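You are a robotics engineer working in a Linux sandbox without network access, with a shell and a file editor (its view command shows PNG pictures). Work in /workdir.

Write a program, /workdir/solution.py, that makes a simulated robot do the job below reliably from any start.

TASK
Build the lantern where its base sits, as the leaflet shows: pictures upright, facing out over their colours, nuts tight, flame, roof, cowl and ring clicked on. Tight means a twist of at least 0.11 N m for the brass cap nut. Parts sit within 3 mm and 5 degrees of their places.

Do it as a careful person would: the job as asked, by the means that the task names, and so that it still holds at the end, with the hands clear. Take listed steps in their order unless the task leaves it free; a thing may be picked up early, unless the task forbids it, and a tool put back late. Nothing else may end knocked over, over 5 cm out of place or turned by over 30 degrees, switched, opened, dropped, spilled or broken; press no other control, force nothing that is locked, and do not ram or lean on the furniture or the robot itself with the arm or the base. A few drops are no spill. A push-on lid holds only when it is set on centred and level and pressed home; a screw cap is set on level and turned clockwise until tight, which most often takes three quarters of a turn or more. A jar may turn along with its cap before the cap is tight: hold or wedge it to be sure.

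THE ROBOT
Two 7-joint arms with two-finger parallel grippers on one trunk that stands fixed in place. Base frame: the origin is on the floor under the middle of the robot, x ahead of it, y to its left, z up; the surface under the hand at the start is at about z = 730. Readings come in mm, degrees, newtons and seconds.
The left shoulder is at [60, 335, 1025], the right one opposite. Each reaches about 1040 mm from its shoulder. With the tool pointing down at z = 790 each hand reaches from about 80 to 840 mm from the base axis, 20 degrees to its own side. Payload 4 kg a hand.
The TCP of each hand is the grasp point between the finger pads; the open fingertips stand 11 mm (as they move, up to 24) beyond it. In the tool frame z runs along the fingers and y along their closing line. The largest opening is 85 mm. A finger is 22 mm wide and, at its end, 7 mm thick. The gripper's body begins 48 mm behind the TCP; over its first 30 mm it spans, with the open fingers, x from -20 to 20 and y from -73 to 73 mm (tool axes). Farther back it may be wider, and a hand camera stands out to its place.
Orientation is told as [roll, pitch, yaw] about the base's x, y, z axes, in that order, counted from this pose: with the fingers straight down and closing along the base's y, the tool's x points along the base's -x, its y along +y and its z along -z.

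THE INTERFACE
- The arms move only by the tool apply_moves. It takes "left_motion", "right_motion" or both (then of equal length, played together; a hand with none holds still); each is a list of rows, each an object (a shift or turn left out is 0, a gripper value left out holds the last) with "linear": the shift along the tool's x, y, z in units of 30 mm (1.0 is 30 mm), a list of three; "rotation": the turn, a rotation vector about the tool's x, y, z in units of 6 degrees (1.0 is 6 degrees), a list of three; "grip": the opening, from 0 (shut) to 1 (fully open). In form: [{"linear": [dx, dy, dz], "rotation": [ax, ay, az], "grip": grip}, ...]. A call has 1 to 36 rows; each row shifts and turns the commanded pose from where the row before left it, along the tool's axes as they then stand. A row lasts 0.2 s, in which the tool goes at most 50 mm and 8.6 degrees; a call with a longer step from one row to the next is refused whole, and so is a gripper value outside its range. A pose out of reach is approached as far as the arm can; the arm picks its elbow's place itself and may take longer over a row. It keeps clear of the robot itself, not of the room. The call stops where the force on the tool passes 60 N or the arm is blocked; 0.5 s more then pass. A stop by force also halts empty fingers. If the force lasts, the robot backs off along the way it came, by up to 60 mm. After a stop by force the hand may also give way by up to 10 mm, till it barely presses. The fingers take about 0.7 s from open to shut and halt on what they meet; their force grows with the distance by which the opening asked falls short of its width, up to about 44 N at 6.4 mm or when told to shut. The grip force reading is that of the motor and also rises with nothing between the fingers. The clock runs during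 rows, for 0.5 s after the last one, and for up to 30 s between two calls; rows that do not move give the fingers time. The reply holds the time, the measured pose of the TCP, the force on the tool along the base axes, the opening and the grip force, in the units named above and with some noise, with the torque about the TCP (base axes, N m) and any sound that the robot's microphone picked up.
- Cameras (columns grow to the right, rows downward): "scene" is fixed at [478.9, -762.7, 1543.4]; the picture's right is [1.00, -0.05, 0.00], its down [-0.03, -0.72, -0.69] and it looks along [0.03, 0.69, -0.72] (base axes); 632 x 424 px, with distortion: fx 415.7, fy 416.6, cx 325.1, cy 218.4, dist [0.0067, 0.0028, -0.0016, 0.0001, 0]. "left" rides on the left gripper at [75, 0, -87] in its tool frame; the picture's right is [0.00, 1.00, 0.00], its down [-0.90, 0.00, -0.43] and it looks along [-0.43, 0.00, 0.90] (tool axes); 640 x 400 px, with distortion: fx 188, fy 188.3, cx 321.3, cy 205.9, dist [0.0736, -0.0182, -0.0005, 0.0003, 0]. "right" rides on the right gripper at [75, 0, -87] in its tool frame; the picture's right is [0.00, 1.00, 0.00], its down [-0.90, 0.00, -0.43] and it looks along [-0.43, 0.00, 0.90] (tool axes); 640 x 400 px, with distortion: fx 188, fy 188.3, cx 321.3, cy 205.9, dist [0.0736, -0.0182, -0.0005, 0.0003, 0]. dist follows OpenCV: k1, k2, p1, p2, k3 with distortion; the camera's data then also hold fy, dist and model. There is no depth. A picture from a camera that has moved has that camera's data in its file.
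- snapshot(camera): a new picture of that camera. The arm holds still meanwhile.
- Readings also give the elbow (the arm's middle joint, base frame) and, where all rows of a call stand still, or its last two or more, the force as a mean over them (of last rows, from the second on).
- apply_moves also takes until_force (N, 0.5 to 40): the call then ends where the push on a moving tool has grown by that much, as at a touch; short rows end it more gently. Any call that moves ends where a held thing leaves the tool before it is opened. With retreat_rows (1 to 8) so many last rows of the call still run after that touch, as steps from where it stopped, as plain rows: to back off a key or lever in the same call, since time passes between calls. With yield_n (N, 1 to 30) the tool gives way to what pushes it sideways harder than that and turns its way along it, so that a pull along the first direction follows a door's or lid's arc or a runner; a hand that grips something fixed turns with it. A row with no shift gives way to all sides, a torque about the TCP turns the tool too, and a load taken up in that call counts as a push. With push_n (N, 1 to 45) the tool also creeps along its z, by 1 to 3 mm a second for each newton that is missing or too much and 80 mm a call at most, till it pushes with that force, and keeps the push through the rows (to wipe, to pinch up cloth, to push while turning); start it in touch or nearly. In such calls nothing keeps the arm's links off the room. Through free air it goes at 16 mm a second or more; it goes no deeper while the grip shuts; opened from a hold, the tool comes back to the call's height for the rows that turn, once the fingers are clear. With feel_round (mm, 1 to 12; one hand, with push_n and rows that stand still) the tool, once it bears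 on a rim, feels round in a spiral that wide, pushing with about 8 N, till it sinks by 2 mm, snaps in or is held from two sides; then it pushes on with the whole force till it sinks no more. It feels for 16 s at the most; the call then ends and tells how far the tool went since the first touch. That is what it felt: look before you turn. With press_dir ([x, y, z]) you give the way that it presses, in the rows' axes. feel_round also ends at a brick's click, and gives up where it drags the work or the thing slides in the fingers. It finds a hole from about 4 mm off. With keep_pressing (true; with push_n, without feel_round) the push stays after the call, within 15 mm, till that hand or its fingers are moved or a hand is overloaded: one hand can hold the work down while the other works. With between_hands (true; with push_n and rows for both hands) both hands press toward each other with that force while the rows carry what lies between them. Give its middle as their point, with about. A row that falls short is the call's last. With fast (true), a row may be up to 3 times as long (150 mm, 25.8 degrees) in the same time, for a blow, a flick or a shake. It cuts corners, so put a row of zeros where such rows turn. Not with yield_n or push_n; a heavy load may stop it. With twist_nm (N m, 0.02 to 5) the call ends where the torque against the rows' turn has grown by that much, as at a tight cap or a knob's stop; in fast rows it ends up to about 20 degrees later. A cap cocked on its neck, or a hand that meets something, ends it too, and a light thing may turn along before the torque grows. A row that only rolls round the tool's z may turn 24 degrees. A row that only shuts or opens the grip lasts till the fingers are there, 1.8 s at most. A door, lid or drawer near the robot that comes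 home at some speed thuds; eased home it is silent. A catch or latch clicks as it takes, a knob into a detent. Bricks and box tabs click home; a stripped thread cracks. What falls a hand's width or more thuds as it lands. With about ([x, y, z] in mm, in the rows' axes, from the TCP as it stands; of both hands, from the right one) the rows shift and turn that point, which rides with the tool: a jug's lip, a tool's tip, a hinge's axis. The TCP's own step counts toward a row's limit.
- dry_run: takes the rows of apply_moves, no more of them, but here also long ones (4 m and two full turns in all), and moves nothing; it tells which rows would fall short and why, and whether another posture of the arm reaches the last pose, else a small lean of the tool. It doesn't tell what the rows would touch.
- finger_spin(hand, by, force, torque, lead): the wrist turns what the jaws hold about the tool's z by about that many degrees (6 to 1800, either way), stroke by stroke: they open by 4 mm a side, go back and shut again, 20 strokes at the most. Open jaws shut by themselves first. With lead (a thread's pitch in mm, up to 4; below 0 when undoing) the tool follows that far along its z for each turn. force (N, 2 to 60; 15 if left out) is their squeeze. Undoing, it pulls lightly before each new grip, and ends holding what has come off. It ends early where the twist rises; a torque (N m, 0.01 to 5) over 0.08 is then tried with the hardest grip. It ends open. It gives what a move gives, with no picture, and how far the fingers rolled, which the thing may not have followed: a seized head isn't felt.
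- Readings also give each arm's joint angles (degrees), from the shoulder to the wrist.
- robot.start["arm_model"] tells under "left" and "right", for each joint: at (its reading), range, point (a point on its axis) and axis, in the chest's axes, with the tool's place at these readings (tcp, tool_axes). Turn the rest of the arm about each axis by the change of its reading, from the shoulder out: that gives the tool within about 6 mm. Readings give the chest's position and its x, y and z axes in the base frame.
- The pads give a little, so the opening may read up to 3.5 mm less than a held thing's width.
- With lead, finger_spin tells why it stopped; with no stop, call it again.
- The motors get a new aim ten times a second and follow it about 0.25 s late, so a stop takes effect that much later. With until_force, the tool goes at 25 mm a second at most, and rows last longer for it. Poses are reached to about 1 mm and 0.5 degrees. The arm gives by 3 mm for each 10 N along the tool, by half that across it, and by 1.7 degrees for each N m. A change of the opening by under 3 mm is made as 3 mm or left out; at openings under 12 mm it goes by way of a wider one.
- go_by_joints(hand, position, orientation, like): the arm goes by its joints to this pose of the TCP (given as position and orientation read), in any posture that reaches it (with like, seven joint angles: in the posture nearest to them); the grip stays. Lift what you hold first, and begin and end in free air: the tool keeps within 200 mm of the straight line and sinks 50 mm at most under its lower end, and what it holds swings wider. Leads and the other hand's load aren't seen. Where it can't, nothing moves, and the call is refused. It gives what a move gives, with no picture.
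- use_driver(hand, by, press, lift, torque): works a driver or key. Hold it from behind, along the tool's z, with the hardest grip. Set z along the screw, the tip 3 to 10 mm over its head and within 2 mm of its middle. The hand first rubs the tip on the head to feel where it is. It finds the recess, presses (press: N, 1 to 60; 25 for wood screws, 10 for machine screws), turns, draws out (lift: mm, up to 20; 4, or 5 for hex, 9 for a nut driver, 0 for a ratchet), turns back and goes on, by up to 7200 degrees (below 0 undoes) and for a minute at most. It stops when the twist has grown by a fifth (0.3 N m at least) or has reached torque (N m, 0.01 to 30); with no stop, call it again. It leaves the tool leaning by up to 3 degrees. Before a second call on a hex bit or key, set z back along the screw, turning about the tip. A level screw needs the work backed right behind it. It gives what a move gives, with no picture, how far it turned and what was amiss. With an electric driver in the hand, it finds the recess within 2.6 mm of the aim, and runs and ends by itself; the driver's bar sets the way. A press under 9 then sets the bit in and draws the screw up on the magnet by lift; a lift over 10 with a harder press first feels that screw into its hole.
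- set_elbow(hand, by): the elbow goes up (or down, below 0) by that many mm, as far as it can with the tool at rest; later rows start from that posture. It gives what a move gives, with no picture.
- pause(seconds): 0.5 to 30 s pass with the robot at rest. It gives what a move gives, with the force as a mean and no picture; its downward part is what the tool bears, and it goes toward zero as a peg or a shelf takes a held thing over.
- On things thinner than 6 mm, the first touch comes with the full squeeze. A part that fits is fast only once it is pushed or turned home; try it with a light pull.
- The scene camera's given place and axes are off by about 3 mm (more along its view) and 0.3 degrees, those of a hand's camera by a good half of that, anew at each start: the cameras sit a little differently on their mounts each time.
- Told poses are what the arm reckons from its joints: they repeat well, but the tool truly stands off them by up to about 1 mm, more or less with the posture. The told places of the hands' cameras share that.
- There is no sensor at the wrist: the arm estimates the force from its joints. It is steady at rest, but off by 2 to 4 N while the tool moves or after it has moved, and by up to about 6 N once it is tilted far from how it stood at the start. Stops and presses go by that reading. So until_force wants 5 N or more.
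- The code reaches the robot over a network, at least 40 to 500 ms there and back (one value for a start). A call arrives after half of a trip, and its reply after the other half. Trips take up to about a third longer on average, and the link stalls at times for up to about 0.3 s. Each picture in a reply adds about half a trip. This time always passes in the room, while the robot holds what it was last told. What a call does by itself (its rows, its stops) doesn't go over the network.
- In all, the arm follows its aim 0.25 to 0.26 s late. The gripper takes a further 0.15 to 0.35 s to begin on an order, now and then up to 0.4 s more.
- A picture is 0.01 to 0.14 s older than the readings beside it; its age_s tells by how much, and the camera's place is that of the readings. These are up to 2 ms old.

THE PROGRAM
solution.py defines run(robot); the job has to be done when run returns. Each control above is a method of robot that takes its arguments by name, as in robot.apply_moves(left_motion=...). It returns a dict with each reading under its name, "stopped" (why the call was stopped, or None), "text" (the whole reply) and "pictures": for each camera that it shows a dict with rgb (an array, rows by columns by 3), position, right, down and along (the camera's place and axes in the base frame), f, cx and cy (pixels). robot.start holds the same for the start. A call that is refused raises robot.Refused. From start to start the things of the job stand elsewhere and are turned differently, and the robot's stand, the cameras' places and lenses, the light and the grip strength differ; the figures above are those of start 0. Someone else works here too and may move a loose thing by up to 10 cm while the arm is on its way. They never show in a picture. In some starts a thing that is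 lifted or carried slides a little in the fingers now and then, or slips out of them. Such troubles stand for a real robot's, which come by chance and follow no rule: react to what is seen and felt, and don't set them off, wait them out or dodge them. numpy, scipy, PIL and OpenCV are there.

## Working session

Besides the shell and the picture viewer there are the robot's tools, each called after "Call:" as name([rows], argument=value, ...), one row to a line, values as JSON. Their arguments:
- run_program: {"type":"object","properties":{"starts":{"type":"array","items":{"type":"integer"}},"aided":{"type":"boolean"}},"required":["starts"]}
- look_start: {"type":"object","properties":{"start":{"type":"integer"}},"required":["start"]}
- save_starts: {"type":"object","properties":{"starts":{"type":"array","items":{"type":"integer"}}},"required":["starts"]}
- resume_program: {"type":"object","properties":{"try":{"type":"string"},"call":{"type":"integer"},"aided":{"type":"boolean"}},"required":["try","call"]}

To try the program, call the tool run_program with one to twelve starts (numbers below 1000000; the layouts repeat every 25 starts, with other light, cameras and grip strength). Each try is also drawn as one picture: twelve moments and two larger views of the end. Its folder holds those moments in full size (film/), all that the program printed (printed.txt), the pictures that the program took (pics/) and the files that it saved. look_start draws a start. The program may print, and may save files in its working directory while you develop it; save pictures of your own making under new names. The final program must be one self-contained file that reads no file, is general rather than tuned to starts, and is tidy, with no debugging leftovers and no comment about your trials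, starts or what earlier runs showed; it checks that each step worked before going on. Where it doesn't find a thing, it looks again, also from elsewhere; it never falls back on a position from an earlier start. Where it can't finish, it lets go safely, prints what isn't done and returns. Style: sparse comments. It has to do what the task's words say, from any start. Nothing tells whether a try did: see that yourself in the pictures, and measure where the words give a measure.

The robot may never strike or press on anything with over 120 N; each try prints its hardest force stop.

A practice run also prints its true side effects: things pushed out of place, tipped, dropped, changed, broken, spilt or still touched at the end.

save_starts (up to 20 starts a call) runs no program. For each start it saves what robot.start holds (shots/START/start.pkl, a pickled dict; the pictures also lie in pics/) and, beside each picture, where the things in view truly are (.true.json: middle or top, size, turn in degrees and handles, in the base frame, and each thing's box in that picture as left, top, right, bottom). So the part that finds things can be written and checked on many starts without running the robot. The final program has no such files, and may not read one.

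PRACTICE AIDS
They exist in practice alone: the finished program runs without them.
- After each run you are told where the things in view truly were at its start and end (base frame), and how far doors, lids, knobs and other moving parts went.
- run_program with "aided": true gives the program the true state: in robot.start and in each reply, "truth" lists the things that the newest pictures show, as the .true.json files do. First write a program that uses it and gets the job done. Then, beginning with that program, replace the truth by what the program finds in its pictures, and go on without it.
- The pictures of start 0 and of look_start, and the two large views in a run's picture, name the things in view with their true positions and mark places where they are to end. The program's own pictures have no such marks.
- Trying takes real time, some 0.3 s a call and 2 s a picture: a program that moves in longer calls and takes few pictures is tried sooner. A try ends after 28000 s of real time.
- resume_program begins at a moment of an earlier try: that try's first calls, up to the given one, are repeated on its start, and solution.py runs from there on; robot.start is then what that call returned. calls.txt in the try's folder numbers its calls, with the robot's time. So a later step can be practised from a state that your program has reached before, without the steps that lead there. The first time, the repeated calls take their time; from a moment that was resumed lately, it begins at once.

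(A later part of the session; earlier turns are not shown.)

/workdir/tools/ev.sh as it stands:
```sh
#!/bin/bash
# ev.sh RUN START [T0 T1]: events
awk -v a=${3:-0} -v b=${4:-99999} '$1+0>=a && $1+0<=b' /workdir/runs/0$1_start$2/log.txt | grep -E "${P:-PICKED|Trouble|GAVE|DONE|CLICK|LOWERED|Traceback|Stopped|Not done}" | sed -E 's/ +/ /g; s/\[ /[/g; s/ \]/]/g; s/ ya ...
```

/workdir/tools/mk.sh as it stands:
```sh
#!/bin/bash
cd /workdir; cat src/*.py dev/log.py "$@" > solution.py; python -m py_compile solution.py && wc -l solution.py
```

View /tmp/m.png

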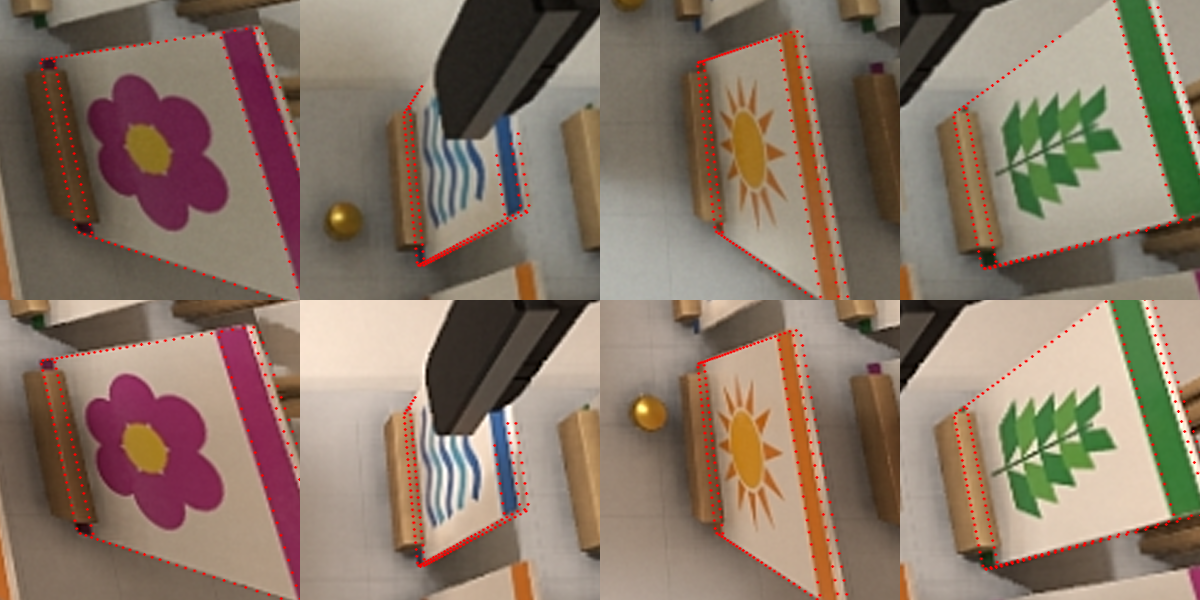

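```bash
cd /workdir && tools/mk.sh && OMP_NUM_THREADS=1 python tools/smoke.py 8
```

```text
2006 solution.py
20
   strain right [410.  12. -52.]
   strain right [424.   7. -76.]
   strain right [438.   4.  41.]
   strain right [453.   7. -14.]
   strain right [469.  12. -35.]
   strain right [299.  12.  68.]
   strain right [312.  10. -56.]
sim 1391 calls 480 pics 169
```

Call:
run_program(starts=[307,311,313,314,317,320,300,301,303,310,321,324])

```text
start 307: the program ran to its end; ended at 2456 s after 1064 calls; force stops 0; side effects: none; picture: runs/018_start307/film.png
truly, at the start (base frame, mm): candle cup middle [562.0, -296.0, 750.0], turned -87.0 degrees; candle body middle [665.0, -474.0, 750.0], turned 22.0 degrees; battery middle [648.0, -532.0, 755.0], turned -110.0 degrees; grooved post middle [760.0, 260.0, 802.0], turned -90.0 degrees; grooved post middle [760.0, 200.0, 802.0], turned -90.0 degrees; grooved post middle [760.0, 140.0, 802.0], turned -90.0 degrees; grooved post middle [760.0, 80.0, 802.0], turned -90.0 degrees; leaf panel middle [665.0, 230.0, 797.0], turned -90.0 degrees; sun panel middle [560.0, 115.0, 797.0], turned -90.0 degrees; wave panel middle [560.0, 230.0, 797.0], turned -90.0 degrees; flower panel middle [665.0, 115.0, 797.0], turned -90.0 degrees; top frame middle [715.0, -360.0, 755.0], turned -90.0 degrees; flame top middle [483.0, -222.0, 758.0], turned 38.0 degrees; brass cap nut middle [499.0, -99.0, 749.0], turned 106.0 degrees; brass cap nut middle [633.0, 85.0, 749.0], turned 27.0 degrees; brass cap nut middle [442.0, 175.0, 740.0], turned 91.0 degrees
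truly, at the end (base frame, mm): grooved post middle [605.0, -20.0, 814.0], turned -89.0 degrees; grooved post middle [606.0, -131.0, 814.0], turned -179.0 degrees; grooved post middle [716.0, -129.0, 814.0], turned -91.0 degrees; leaf panel middle [606.0, -75.0, 817.0], turned -90.0 degrees; sun panel middle [661.0, -129.0, 817.0], turned 1.0 degrees; top frame middle [660.0, -75.0, 881.0], turned -90.0 degrees; brass cap nut middle [715.0, -19.0, 895.0], turned -100.0 degrees; brass cap nut middle [716.0, -129.0, 895.0], turned 109.0 degrees; brass cap nut middle [605.0, -20.0, 895.0], turned 151.0 degrees; brass cap nut middle [606.0, -130.0, 895.0], turned 41.0 degrees; lantern roof middle [660.0, -75.0, 913.0], turned -168.0 degrees; chimney cowl middle [660.0, -75.0, 953.0], turned -171.0 degrees; carrying ring middle [660.0, -75.0, 986.0], turned 90.0 degrees; box of coloured card middle [495.0, -880.0, 769.0], turned 180.0 degrees

start 311: the program ran to its end; ended at 2498 s after 1415 calls; force stops 0; side effects: none; picture: runs/018_start311/film.png
truly, at the start (base frame, mm): candle cup middle [572.0, -246.0, 750.0], turned 179.0 degrees; candle body middle [600.0, -488.0, 750.0], turned -179.0 degrees; battery middle [589.0, -356.0, 764.0], turned -36.0 degrees; grooved post middle [760.0, 310.0, 802.0], turned -90.0 degrees; grooved post middle [760.0, 250.0, 802.0], turned -90.0 degrees; grooved post middle [760.0, 190.0, 802.0], turned -90.0 degrees; grooved post middle [760.0, 130.0, 802.0], turned -90.0 degrees; leaf panel middle [665.0, 280.0, 797.0], turned -90.0 degrees; sun panel middle [560.0, 165.0, 797.0], turned -90.0 degrees; wave panel middle [560.0, 280.0, 797.0], turned -90.0 degrees; flower panel middle [665.0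, 165.0, 797.0], turned -90.0 degrees; top frame middle [715.0, -310.0, 755.0], turned -90.0 degrees; flame top middle [606.0, -146.0, 758.0], turned 155.0 degrees; brass cap nut middle [472.0, -221.0, 749.0], turned -54.0 degrees; brass cap nut middle [740.0, 91.0, 749.0], turned -150.0 degrees; brass cap nut middle [479.0, 172.0, 749.0], turned 25.0 degrees
truly, at the end (base frame, mm): candle cup middle [659.0, -24.0, 762.0], turned -165.0 degrees; candle body middle [658.0, -23.0, 775.0], turned -133.0 degrees; grooved post middle [603.0, 30.0, 814.0], turned -89.0 degrees; grooved post middle [604.0, -79.0, 814.0], turned -179.0 degrees; grooved post middle [713.0, 32.0, 814.0], turned -180.0 degrees; grooved post middle [714.0, -78.0, 814.0], turned -89.0 degrees; leaf panel middle [604.0, 303.0, 760.0], turned -90.0 degrees; sun panel middle [659.0, -79.0, 817.0], turned 1.0 degrees; wave panel middle [713.0, -23.0, 817.0], turned 90.0 degrees; flower panel middle [691.0, 132.0, 757.0], turned 169.0 degrees; top frame middle [715.0, -309.0, 755.0], turned -90.0 degrees; flame top middle [658.0, -23.0, 819.0], turned 5.0 degrees; brass cap nut middle [472.0, -220.0, 749.0], turned -54.0 degrees; brass cap nut middle [740.0, 92.0, 749.0], turned -150.0 degrees; brass cap nut middle [479.0, 173.0, 749.0], turned 25.0 degrees; brass cap nut middle [468.0, -298.0, 749.0], turned 133.0 degrees
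GAVE UP flower panel
GAVE UP leaf panel
GUARD

start 313: the program ran to its end; ended at 2502 s after 997 calls; force stops 0; side effects: none; picture: runs/018_start313/film.png
truly, at the start (base frame, mm): candle cup middle [554.0, -237.0, 750.0], turned -124.0 degrees; candle body middle [510.0, -460.0, 750.0], turned -25.0 degrees; battery middle [661.0, -432.0, 755.0], turned 117.0 degrees; grooved post middle [760.0, 310.0, 802.0], turned -90.0 degrees; grooved post middle [760.0, 250.0, 802.0], turned -90.0 degrees; grooved post middle [760.0, 190.0, 802.0], turned -90.0 degrees; grooved post middle [760.0, 130.0, 802.0], turned -90.0 degrees; leaf panel middle [665.0, 280.0, 797.0], turned -90.0 degrees; sun panel middle [560.0, 165.0, 797.0], turned -90.0 degrees; wave panel middle [560.0, 280.0, 797.0], turned -90.0 degrees; flower panel middle [665.0, 165.0, 797.0], turned -90.0 degrees; top frame middle [715.0, -310.0, 755.0], turned -90.0 degrees; flame top middle [468.0, -258.0, 758.0], turned 19.0 degrees; brass cap nut middle [442.0, 29.0, 740.0], turned 105.0 degrees; brass cap nut middle [509.0, -157.0, 749.0], turned -156.0 degrees; brass cap nut middle [701.0, 98.0, 749.0], turned -154.0 degrees
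truly, at the end (base frame, mm): grooved post middle [604.0, 30.0, 814.0], turned -90.0 degrees; grooved post middle [604.0, -80.0, 814.0], turned -180.0 degrees; grooved post middle [714.0, 30.0, 814.0], turned -91.0 degrees; leaf panel middle [604.0, -25.0, 817.0], turned -90.0 degrees; sun panel middle [659.0, -80.0, 817.0], turned 0.0 degrees; flower panel middle [660.0, 30.0, 817.0], turned -180.0 degrees; top frame middle [661.0, -25.0, 881.0], turned -90.0 degrees; brass cap nut middle [714.0, 30.0, 895.0], turned -49.0 degrees; brass cap nut middle [604.0, -80.0, 895.0], turned -58.0 degrees; brass cap nut middle [604.0, 30.0, 895.0], turned -72.0 degrees; brass cap nut middle [714.0, -80.0, 895.0], turned 80.0 degrees; lantern roof middle [661.0, -25.0, 913.0], turned -170.0 degrees; chimney cowl middle [661.0, -25.0, 953.0], turned -29.0 degrees; carrying ring middle [661.0, -25.0, 986.0], turned 90.0 degrees; box of coloured card middle [495.0, -830.0, 769.0], turned 180.0 degrees; stapler arm middle [248.0, -850.0, 798.0], turned to -0.0 degrees (shut 0.0, open 9.0)
truly, parts that move: stapler arm turns from 0 (shut) to 9 (open) degrees: -0 at the start, -0 to -0 on the way, -0 at the end

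start 314: the program ran to its end; ended at 2623 s after 1158 calls; force stops 0; side effects: none; picture: runs/018_start314/film.png
truly, at the start (base frame, mm): candle cup middle [504.0, 80.0, 750.0], turned -152.0 degrees; candle body middle [591.0, -452.0, 750.0], turned 39.0 degrees; battery middle [686.0, -437.0, 755.0], turned 154.0 degrees; grooved post middle [760.0, 310.0, 802.0], turned -90.0 degrees; grooved post middle [760.0, 250.0, 802.0], turned -90.0 degrees; grooved post middle [760.0, 190.0, 802.0], turned -90.0 degrees; grooved post middle [760.0, 130.0, 802.0], turned -90.0 degrees; leaf panel middle [665.0, 280.0, 797.0], turned -90.0 degrees; sun panel middle [560.0, 165.0, 797.0], turned -90.0 degrees; wave panel middle [560.0, 280.0, 797.0], turned -90.0 degrees; flower panel middle [665.0, 165.0, 797.0], turned -90.0 degrees; top frame middle [715.0, -310.0, 755.0], turned -90.0 degrees; flame top middle [485.0, -286.0, 758.0], turned 83.0 degrees; brass cap nut middle [717.0, 123.0, 749.0], turned -66.0 degrees; brass cap nut middle [511.0, 235.0, 749.0], turned 70.0 degrees; brass cap nut middle [465.0, 147.0, 749.0], turned 37.0 degrees
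truly, at the end (base frame, mm): grooved post middle [604.0, 31.0, 814.0], turned -90.0 degrees; grooved post middle [605.0, -79.0, 814.0], turned -179.0 degrees; grooved post middle [714.0, 31.0, 814.0], turned -89.0 degrees; grooved post middle [715.0, -78.0, 814.0], turned -90.0 degrees; leaf panel middle [604.0, -24.0, 817.0], turned -89.0 degrees; sun panel middle [660.0, -79.0, 817.0], turned 1.0 degrees; flower panel middle [660.0, 31.0, 817.0], turned 179.0 degrees; top frame middle [660.0, -24.0, 881.0], turned -89.0 degrees; brass cap nut middle [605.0, -80.0, 895.0], turned 13.0 degrees; brass cap nut middle [714.0, 31.0, 895.0], turned -161.0 degrees; brass cap nut middle [715.0, -79.0, 895.0], turned 102.0 degrees; brass cap nut middle [604.0, 30.0, 895.0], turned -150.0 degrees; lantern roof middle [660.0, -24.0, 913.0], turned -168.0 degrees; chimney cowl middle [660.0, -24.0, 953.0], turned 6.0 degrees; carrying ring middle [660.0, -24.0, 986.0], turned 90.0 degrees; box of coloured card middle [495.0, -830.0, 769.0], turned -180.0 degrees

start 317: the program ran to its end; ended at 2503 s after 1046 calls; force stops 0; side effects: none; picture: runs/018_start317/film.png
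truly, at the start (base frame, mm): candle cup middle [468.0, -63.0, 750.0], turned -3.0 degrees; candle body middle [630.0, -446.0, 750.0], turned 83.0 degrees; battery middle [565.0, -453.0, 755.0], turned 10.0 degrees; grooved post middle [760.0, 310.0, 802.0], turned -90.0 degrees; grooved post middle [760.0, 250.0, 802.0], turned -90.0 degrees; grooved post middle [760.0, 190.0, 802.0], turned -90.0 degrees; grooved post middle [760.0, 130.0, 802.0], turned -90.0 degrees; leaf panel middle [665.0, 280.0, 797.0], turned -90.0 degrees; sun panel middle [560.0, 165.0, 797.0], turned -90.0 degrees; wave panel middle [560.0, 280.0, 797.0], turned -90.0 degrees; flower panel middle [665.0, 165.0, 797.0], turned -90.0 degrees; top frame middle [715.0, -310.0, 755.0], turned -90.0 degrees; flame top middle [573.0, -244.0, 758.0], turned 49.0 degrees; brass cap nut middle [571.0, -126.0, 749.0], turned 101.0 degrees; brass cap nut middle [446.0, 187.0, 740.0], turned 89.0 degrees; brass cap nut middle [648.0, 82.0, 749.0], turned -134.0 degrees
truly, at the end (base frame, mm): grooved post middle [605.0, 30.0, 814.0], turned -90.0 degrees; grooved post middle [605.0, -80.0, 814.0], turned -180.0 degrees; grooved post middle [715.0, 30.0, 814.0], turned -90.0 degrees; grooved post middle [715.0, -79.0, 814.0], turned -90.0 degrees; sun panel middle [660.0, -79.0, 817.0], turned 0.0 degrees; flower panel middle [661.0, 29.0, 817.0], turned -180.0 degrees; top frame middle [660.0, -24.0, 881.0], turned -90.0 degrees; brass cap nut middle [716.0, -80.0, 895.0], turned 139.0 degrees; brass cap nut middle [606.0, -80.0, 895.0], turned -80.0 degrees; brass cap nut middle [605.0, 30.0, 895.0], turned -59.0 degrees; brass cap nut middle [715.0, 30.0, 895.0], turned 29.0 degrees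; lantern roof middle [660.0, -24.0, 913.0], turned -168.0 degrees; chimney cowl middle [660.0, -24.0, 953.0], turned -62.0 degrees; carrying ring middle [660.0, -24.0, 986.0], turned 90.0 degrees; box of coloured card middle [495.0, -830.0, 769.0], turned 180.0 degrees; stapler arm middle [248.0, -850.0, 798.0], turned to -0.0 degrees (shut 0.0, open 9.0)
truly, parts that move: stapler arm turns from 0 (shut) to 9 (open) degrees: -0 at the start, -0 to -0 on the way, -0 at the end

start 320: the program ran to its end; ended at 2500 s after 1007 calls; force stops 0; side effects: none; picture: runs/018_start320/film.png
truly, at the start (base frame, mm): candle cup middle [569.0, -237.0, 750.0], turned -8.0 degrees; candle body middle [629.0, -451.0, 750.0], turned -65.0 degrees; battery middle [529.0, -327.0, 764.0], turned -55.0 degrees; grooved post middle [760.0, 310.0, 802.0], turned -90.0 degrees; grooved post middle [760.0, 250.0, 802.0], turned -90.0 degrees; grooved post middle [760.0, 190.0, 802.0], turned -90.0 degrees; grooved post middle [760.0, 130.0, 802.0], turned -90.0 degrees; leaf panel middle [665.0, 280.0, 797.0], turned -90.0 degrees; sun panel middle [560.0, 165.0, 797.0], turned -90.0 degrees; wave panel middle [560.0, 280.0, 797.0], turned -90.0 degrees; flower panel middle [665.0, 165.0, 797.0], turned -90.0 degrees; top frame middle [715.0, -310.0, 755.0], turned -90.0 degrees; flame top middle [477.0, -217.0, 758.0], turned -18.0 degrees; brass cap nut middle [477.0, 156.0, 749.0], turned -96.0 degrees; brass cap nut middle [461.0, 96.0, 749.0], turned 93.0 degrees; brass cap nut middle [489.0, -86.0, 749.0], turned -119.0 degrees
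truly, at the end (base frame, mm): grooved post middle [605.0, 29.0, 814.0], turned -90.0 degrees; grooved post middle [605.0, -80.0, 814.0], turned 180.0 degrees; grooved post middle [716.0, 29.0, 814.0], turned -90.0 degrees; grooved post middle [715.0, -81.0, 814.0], turned -90.0 degrees; leaf panel middle [605.0, -26.0, 817.0], turned -90.0 degrees; sun panel middle [660.0, -80.0, 817.0], turned -1.0 degrees; flower panel middle [661.0, 29.0, 817.0], turned 180.0 degrees; top frame middle [661.0, -25.0, 881.0], turned -90.0 degrees; brass cap nut middle [715.0, -81.0, 895.0], turned 82.0 degrees; brass cap nut middle [605.0, -80.0, 895.0], turned -177.0 degrees; brass cap nut middle [606.0, 30.0, 895.0], turned -51.0 degrees; brass cap nut middle [716.0, 29.0, 895.0], turned -66.0 degrees; lantern roof middle [661.0, -25.0, 913.0], turned -169.0 degrees; chimney cowl middle [661.0, -25.0, 953.0], turned 104.0 degrees; carrying ring middle [661.0, -25.0, 986.0], turned 90.0 degrees; box of coloured card middle [495.0, -830.0, 769.0], turned 180.0 degrees

start 300: the program ran to its end; ended at 3058 s after 1206 calls; force stops 0; side effects: none; picture: runs/018_start300/film.png
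truly, at the start (base frame, mm): candle cup middle [473.0, -390.0, 750.0], turned 27.0 degrees; candle body middle [605.0, -315.0, 759.0], turned 180.0 degrees; battery middle [612.0, -425.0, 743.0], turned 1.0 degrees; grooved post middle [760.0, 310.0, 802.0], turned -90.0 degrees; grooved post middle [760.0, 250.0, 802.0], turned -90.0 degrees; grooved post middle [760.0, 190.0, 802.0], turned -90.0 degrees; grooved post middle [760.0, 130.0, 802.0], turned -90.0 degrees; leaf panel middle [665.0, 280.0, 797.0], turned -90.0 degrees; sun panel middle [560.0, 165.0, 797.0], turned -90.0 degrees; wave panel middle [560.0, 280.0, 797.0], turned -90.0 degrees; flower panel middle [665.0, 165.0, 797.0], turned -90.0 degrees; top frame middle [715.0, -310.0, 755.0], turned -90.0 degrees; flame top middle [500.0, -310.0, 758.0], turned 18.0 degrees; brass cap nut middle [821.0, 60.0, 740.0], turned -74.0 degrees; brass cap nut middle [515.0, 256.0, 749.0], turned -169.0 degrees; brass cap nut middle [473.0, 157.0, 749.0], turned 22.0 degrees
truly, at the end (base frame, mm): grooved post middle [605.0, 31.0, 814.0], turned -89.0 degrees; grooved post middle [605.0, -80.0, 814.0], turned 179.0 degrees; grooved post middle [715.0, 31.0, 814.0], turned -89.0 degrees; leaf panel middle [605.0, -25.0, 817.0], turned -89.0 degrees; sun panel middle [661.0, -79.0, 817.0], turned 1.0 degrees; flower panel middle [660.0, 30.0, 817.0], turned -180.0 degrees; top frame middle [659.0, -25.0, 881.0], turned -89.0 degrees; brass cap nut middle [821.0, 60.0, 740.0], turned -74.0 degrees; brass cap nut middle [605.0, 30.0, 895.0], turned -96.0 degrees; brass cap nut middle [715.0, -79.0, 895.0], turned 94.0 degrees; brass cap nut middle [715.0, 31.0, 895.0], turned 69.0 degrees; lantern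 roof middle [659.0, -25.0, 913.0], turned -169.0 degrees; chimney cowl middle [659.0, -25.0, 953.0], turned -150.0 degrees; carrying ring middle [659.0, -25.0, 986.0], turned 90.0 degrees; box of coloured card middle [495.0, -830.0, 769.0], turned 180.0 degrees; stapler arm middle [248.0, -850.0, 798.0], turned to -0.0 degrees (shut 0.0, open 9.0)
truly, parts that move: stapler arm turns from 0 (shut) to 9 (open) degrees: -0 at the start, -0 to -0 on the way, -0 at the end
GAVE UP cap nut

start 301: the program ran to its end; ended at 3392 s after 1343 calls; force stops 0; side effects: none; picture: runs/018_start301/film.png
truly, at the start (base frame, mm): candle cup middle [582.0, -347.0, 750.0], turned -84.0 degrees; candle body middle [732.0, -551.0, 750.0], turned 51.0 degrees; battery middle [536.0, -528.0, 743.0], turned 3.0 degrees; grooved post middle [760.0, 210.0, 802.0], turned -90.0 degrees; grooved post middle [760.0, 150.0, 802.0], turned -90.0 degrees; grooved post middle [760.0, 90.0, 802.0], turned -90.0 degrees; grooved post middle [760.0, 30.0, 802.0], turned -90.0 degrees; leaf panel middle [665.0, 180.0, 797.0], turned -90.0 degrees; sun panel middle [560.0, 65.0, 797.0], turned -90.0 degrees; wave panel middle [560.0, 180.0, 797.0], turned -90.0 degrees; flower panel middle [665.0, 65.0, 797.0], turned -90.0 degrees; top frame middle [715.0, -410.0, 755.0], turned -90.0 degrees; flame top middle [487.0, -393.0, 758.0], turned -98.0 degrees; brass cap nut middle [529.0, 153.0, 749.0], turned 117.0 degrees; brass cap nut middle [762.0, -159.0, 749.0], turned 170.0 degrees; brass cap nut middle [479.0, -150.0, 749.0], turned -6.0 degrees
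truly, at the end (base frame, mm): grooved post middle [605.0, -70.0, 814.0], turned -178.0 degrees; grooved post middle [606.0, -180.0, 814.0], turned -90.0 degrees; grooved post middle [715.0, -70.0, 814.0], turned -90.0 degrees; leaf panel middle [606.0, -124.0, 817.0], turned -89.0 degrees; sun panel middle [661.0, -179.0, 817.0], turned 0.0 degrees; flower panel middle [661.0, -69.0, 817.0], turned -180.0 degrees; top frame middle [661.0, -124.0, 881.0], turned -89.0 degrees; brass cap nut middle [605.0, -71.0, 895.0], turned -79.0 degrees; brass cap nut middle [716.0, -180.0, 895.0], turned -94.0 degrees; brass cap nut middle [715.0, -70.0, 895.0], turned -16.0 degrees; brass cap nut middle [606.0, -181.0, 895.0], turned 130.0 degrees; lantern roof middle [661.0, -124.0, 913.0], turned -170.0 degrees; chimney cowl middle [661.0, -124.0, 953.0], turned -169.0 degrees; carrying ring middle [661.0, -124.0, 986.0], turned 90.0 degrees

start 303: the program ran to its end; ended at 2969 s after 1085 calls; force stops 0; side effects: none; picture: runs/018_start303/film.png
truly, at the start (base frame, mm): candle cup middle [605.0, -240.0, 750.0], turned 180.0 degrees; candle body middle [503.0, -466.0, 750.0], turned 126.0 degrees; battery middle [543.0, -430.0, 743.0], turned 180.0 degrees; grooved post middle [760.0, 310.0, 802.0], turned -90.0 degrees; grooved post middle [760.0, 250.0, 802.0], turned -90.0 degrees; grooved post middle [760.0, 190.0, 802.0], turned -90.0 degrees; grooved post middle [760.0, 130.0, 802.0], turned -90.0 degrees; leaf panel middle [665.0, 280.0, 797.0], turned -90.0 degrees; sun panel middle [560.0, 165.0, 797.0], turned -90.0 degrees; wave panel middle [560.0, 280.0, 797.0], turned -90.0 degrees; flower panel middle [665.0,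 165.0, 797.0], turned -90.0 degrees; top frame middle [715.0, -310.0, 755.0], turned -90.0 degrees; flame top middle [516.0, -285.0, 758.0], turned -21.0 degrees; brass cap nut middle [473.0, -14.0, 749.0], turned 143.0 degrees; brass cap nut middle [554.0, -214.0, 749.0], turned -138.0 degrees; brass cap nut middle [772.0, -61.0, 749.0], turned -12.0 degrees
truly, at the end (base frame, mm): grooved post middle [606.0, 30.0, 814.0], turned -90.0 degrees; grooved post middle [606.0, -80.0, 814.0], turned -180.0 degrees; grooved post middle [716.0, 30.0, 814.0], turned -90.0 degrees; sun panel middle [662.0, -80.0, 817.0], turned 0.0 degrees; flower panel middle [662.0, 29.0, 817.0], turned -180.0 degrees; top frame middle [661.0, -25.0, 881.0], turned -89.0 degrees; brass cap nut middle [606.0, -80.0, 895.0], turned -134.0 degrees; brass cap nut middle [716.0, 30.0, 895.0], turned 34.0 degrees; brass cap nut middle [716.0, -80.0, 895.0], turned 39.0 degrees; brass cap nut middle [606.0, 30.0, 895.0], turned 99.0 degrees; lantern roof middle [661.0, -25.0, 913.0], turned -168.0 degrees; chimney cowl middle [661.0, -25.0, 953.0], turned -94.0 degrees; carrying ring middle [661.0, -25.0, 986.0], turned 90.0 degrees; box of coloured card middle [495.0, -830.0, 769.0], turned 180.0 degrees; stapler arm middle [248.0, -850.0, 798.0], turned to -0.0 degrees (shut 0.0, open 9.0)
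truly, parts that move: stapler arm turns from 0 (shut) to 9 (open) degrees: -0 at the start, -0 to -0 on the way, -0 at the end

start 310: the program ran to its end; ended at 2539 s after 1107 calls; force stops 0; side effects: none; picture: runs/018_start310/film.png
truly, at the start (base frame, mm): candle cup middle [529.0, -228.0, 750.0], turned 3.0 degrees; candle body middle [606.0, -356.0, 759.0], turned -155.0 degrees; battery middle [585.0, -487.0, 755.0], turned 155.0 degrees; grooved post middle [760.0, 310.0, 802.0], turned -90.0 degrees; grooved post middle [760.0, 250.0, 802.0], turned -90.0 degrees; grooved post middle [760.0, 190.0, 802.0], turned -90.0 degrees; grooved post middle [760.0, 130.0, 802.0], turned -90.0 degrees; leaf panel middle [665.0, 280.0, 797.0], turned -90.0 degrees; sun panel middle [560.0, 165.0, 797.0], turned -90.0 degrees; wave panel middle [560.0, 280.0, 797.0], turned -90.0 degrees; flower panel middle [665.0, 165.0, 797.0], turned -90.0 degrees; top frame middle [715.0, -310.0, 755.0], turned -90.0 degrees; flame top middle [469.0, -263.0, 758.0], turned -11.0 degrees; brass cap nut middle [500.0, -25.0, 749.0], turned 86.0 degrees; brass cap nut middle [837.0, 118.0, 740.0], turned 178.0 degrees; brass cap nut middle [445.0, 132.0, 740.0], turned 161.0 degrees
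truly, at the end (base frame, mm): grooved post middle [606.0, 30.0, 814.0], turned -90.0 degrees; grooved post middle [605.0, -80.0, 814.0], turned -180.0 degrees; grooved post middle [716.0, 29.0, 814.0], turned -91.0 degrees; leaf panel middle [606.0, -24.0, 817.0], turned -90.0 degrees; sun panel middle [661.0, -80.0, 817.0], turned 0.0 degrees; flower panel middle [661.0, 29.0, 817.0], turned 180.0 degrees; top frame middle [660.0, -24.0, 881.0], turned -90.0 degrees; brass cap nut middle [605.0, -80.0, 895.0], turned 176.0 degrees; brass cap nut middle [715.0, -81.0, 895.0], turned -104.0 degrees; brass cap nut middle [606.0, 30.0, 895.0], turned -48.0 degrees; brass cap nut middle [716.0, 29.0, 895.0], turned -57.0 degrees; lantern roof middle [660.0, -24.0, 913.0], turned -168.0 degrees; chimney cowl middle [660.0, -24.0, 953.0], turned -8.0 degrees; carrying ring middle [660.0, -24.0, 986.0], turned 90.0 degrees; box of coloured card middle [495.0, -830.0, 769.0], turned 180.0 degrees; stapler arm middle [248.0, -850.0, 798.0], turned to -0.0 degrees (shut 0.0, open 9.0)
truly, parts that move: stapler arm turns from 0 (shut) to 9 (open) degrees: -0 at the start, -0 to -0 on the way, -0 at the end

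start 321: the program ran to its end; ended at 2701 s after 1093 calls; force stops 0; side effects: none; picture: runs/018_start321/film.png
truly, at the start (base frame, mm): candle cup middle [605.0, -240.0, 750.0], turned 180.0 degrees; candle body middle [522.0, -304.0, 759.0], turned -160.0 degrees; battery middle [515.0, -440.0, 755.0], turned -165.0 degrees; grooved post middle [760.0, 310.0, 802.0], turned -90.0 degrees; grooved post middle [760.0, 250.0, 802.0], turned -90.0 degrees; grooved post middle [760.0, 190.0, 802.0], turned -90.0 degrees; grooved post middle [760.0, 130.0, 802.0], turned -90.0 degrees; leaf panel middle [665.0, 280.0, 797.0], turned -90.0 degrees; sun panel middle [560.0, 165.0, 797.0], turned -90.0 degrees; wave panel middle [560.0, 280.0, 797.0], turned -90.0 degrees; flower panel middle [665.0, 165.0, 797.0], turned -90.0 degrees; top frame middle [715.0, -310.0, 755.0], turned -90.0 degrees; flame top middle [511.0, -109.0, 758.0], turned 30.0 degrees; brass cap nut middle [797.0, 11.0, 749.0], turned -133.0 degrees; brass cap nut middle [495.0, 16.0, 749.0], turned -35.0 degrees; brass cap nut middle [507.0, 75.0, 749.0], turned -95.0 degrees
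truly, at the end (base frame, mm): grooved post middle [606.0, 29.0, 814.0], turned -90.0 degrees; grooved post middle [606.0, -81.0, 814.0], turned -179.0 degrees; grooved post middle [716.0, 30.0, 814.0], turned -90.0 degrees; sun panel middle [662.0, -81.0, 817.0], turned 0.0 degrees; flower panel middle [661.0, 29.0, 817.0], turned -179.0 degrees; top frame middle [660.0, -25.0, 881.0], turned -90.0 degrees; brass cap nut middle [606.0, -80.0, 895.0], turned 14.0 degrees; brass cap nut middle [716.0, -80.0, 895.0], turned 53.0 degrees; brass cap nut middle [715.0, 30.0, 895.0], turned 54.0 degrees; brass cap nut middle [605.0, 30.0, 895.0], turned -166.0 degrees; lantern roof middle [660.0, -25.0, 913.0], turned -169.0 degrees; chimney cowl middle [660.0, -25.0, 953.0], turned 146.0 degrees; carrying ring middle [660.0, -25.0, 986.0], turned -90.0 degrees; box of coloured card middle [495.0, -830.0, 769.0], turned 180.0 degrees; stapler arm middle [248.0, -850.0, 798.0], turned to -0.0 degrees (shut 0.0, open 9.0)
truly, parts that move: stapler arm turns from 0 (shut) to 9 (open) degrees: -0 at the start, -0 to -0 on the way, -0 at the end

start 324: the program ran to its end; ended at 2780 s after 1206 calls; force stops 0; side effects: none; picture: runs/018_start324/film.png
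truly, at the start (base frame, mm): candle cup middle [486.0, -392.0, 750.0], turned 102.0 degrees; candle body middle [671.0, -434.0, 750.0], turned 152.0 degrees; battery middle [533.0, -330.0, 764.0], turned -46.0 degrees; grooved post middle [760.0, 310.0, 802.0], turned -90.0 degrees; grooved post middle [760.0, 250.0, 802.0], turned -90.0 degrees; grooved post middle [760.0, 190.0, 802.0], turned -90.0 degrees; grooved post middle [760.0, 130.0, 802.0], turned -90.0 degrees; leaf panel middle [665.0, 280.0, 797.0], turned -90.0 degrees; sun panel middle [560.0, 165.0, 797.0], turned -90.0 degrees; wave panel middle [560.0, 280.0, 797.0], turned -90.0 degrees; flower panel middle [665.0, 165.0, 797.0], turned -90.0 degrees; top frame middle [715.0, -310.0, 755.0], turned -90.0 degrees; flame top middle [527.0, -96.0, 758.0], turned -165.0 degrees; brass cap nut middle [494.0, 204.0, 749.0], turned 167.0 degrees; brass cap nut middle [762.0, -46.0, 749.0], turned -143.0 degrees; brass cap nut middle [562.0, -48.0, 749.0], turned 99.0 degrees
truly, at the end (base frame, mm): grooved post middle [605.0, 31.0, 814.0], turned -90.0 degrees; grooved post middle [605.0, -80.0, 814.0], turned 180.0 degrees; grooved post middle [716.0, 31.0, 814.0], turned -90.0 degrees; sun panel middle [660.0, -80.0, 817.0], turned 0.0 degrees; flower panel middle [662.0, 31.0, 817.0], turned 180.0 degrees; top frame middle [660.0, -25.0, 881.0], turned -90.0 degrees; brass cap nut middle [716.0, 30.0, 895.0], turned -55.0 degrees; brass cap nut middle [716.0, -80.0, 895.0], turned -33.0 degrees; brass cap nut middle [606.0, -80.0, 895.0], turned 179.0 degrees; brass cap nut middle [606.0, 30.0, 895.0], turned -37.0 degrees; lantern roof middle [660.0, -25.0, 913.0], turned -168.0 degrees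; chimney cowl middle [660.0, -25.0, 953.0], turned -167.0 degrees; carrying ring middle [660.0, -25.0, 986.0], turned 90.0 degrees; box of coloured card middle [495.0, -830.0, 769.0], turned 180.0 degrees; stapler arm middle [248.0, -850.0, 798.0], turned to -0.0 degrees (shut 0.0, open 9.0)
truly, parts that move: stapler arm turns from 0 (shut) to 9 (open) degrees: -0 at the start, -0 to -0 on the way, -0 at the end
```

```bash
cd /workdir; for s in 307 311 313 314 317 320 300 301 303 310 321 324; do echo "== $s $(grep -c DONE runs/018_start$s/log.txt) $(grep DONE runs/018_start$s/log.txt | tail -1 | grep -o 'real [0-9]*')"; P="Trouble|GAVE|Traceback|Stopped|Not done" C=100 tools/ev.sh 18 $s; done
```

```text
== 307 20 real 4232
== 311 10 real 3333
 355.4 Trouble: the battery slipped out.
1138.7 Trouble: the flower panel does not go home.
1355.8 Trouble: the flower panel does not go home.
1549.8 Trouble: the flower panel does not go home.
1844.6 GAVE UP flower panel the flower panel is nowhere in sight
2159.4 Trouble: the leaf panel does not go home.
2497.7 GAVE UP leaf panel the leaf panel is nowhere in sight
== 313 20 real 4243
== 314 20 real 4581
 949.9 Trouble: the sun panel does not go home.
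== 317 20 real 4409
== 320 20 real 4250
2152.4 Trouble: the roof slipped out.
== 300 19 real 4668
 384.7 Trouble: the battery slipped out.
 586.9 Trouble: the flame top has moved.
 847.3 Trouble: the post slipped out.
2053.8 Trouble: a cap nut is not tight yet.
2149.8 Trouble: the cap nut cannot be reached.
2173.8 Trouble: the cap nut cannot be reached.
2198.2 Trouble: the cap nut cannot be reached.
2222.0 Trouble: the cap nut cannot be reached.
2246.0 Trouble: the cap nut cannot be reached.
2269.9 Trouble: the cap nut cannot be reached.
2269.9 GAVE UP cap nut the cap nut could not be fitted
2318.7 Trouble: the cap nut slipped out.
2895.7 Trouble: the fingers missed the ring.
3058.2 Not done: cap nut.
== 301 20 real 6066
1094.1 Trouble: the post does not go home.
1485.0 Trouble: the post slipped out.
1544.8 Trouble: the post slipped out.
== 303 20 real 4652
== 310 20 real 4196
== 321 20 real 4406
 616.7 Trouble: the post slipped out.
== 324 20 real 4650
2475.9 Trouble: the ring slipped out.
2532.4 Trouble: the fingers missed the ring.
2571.5 Trouble: the fingers missed the ring.
```

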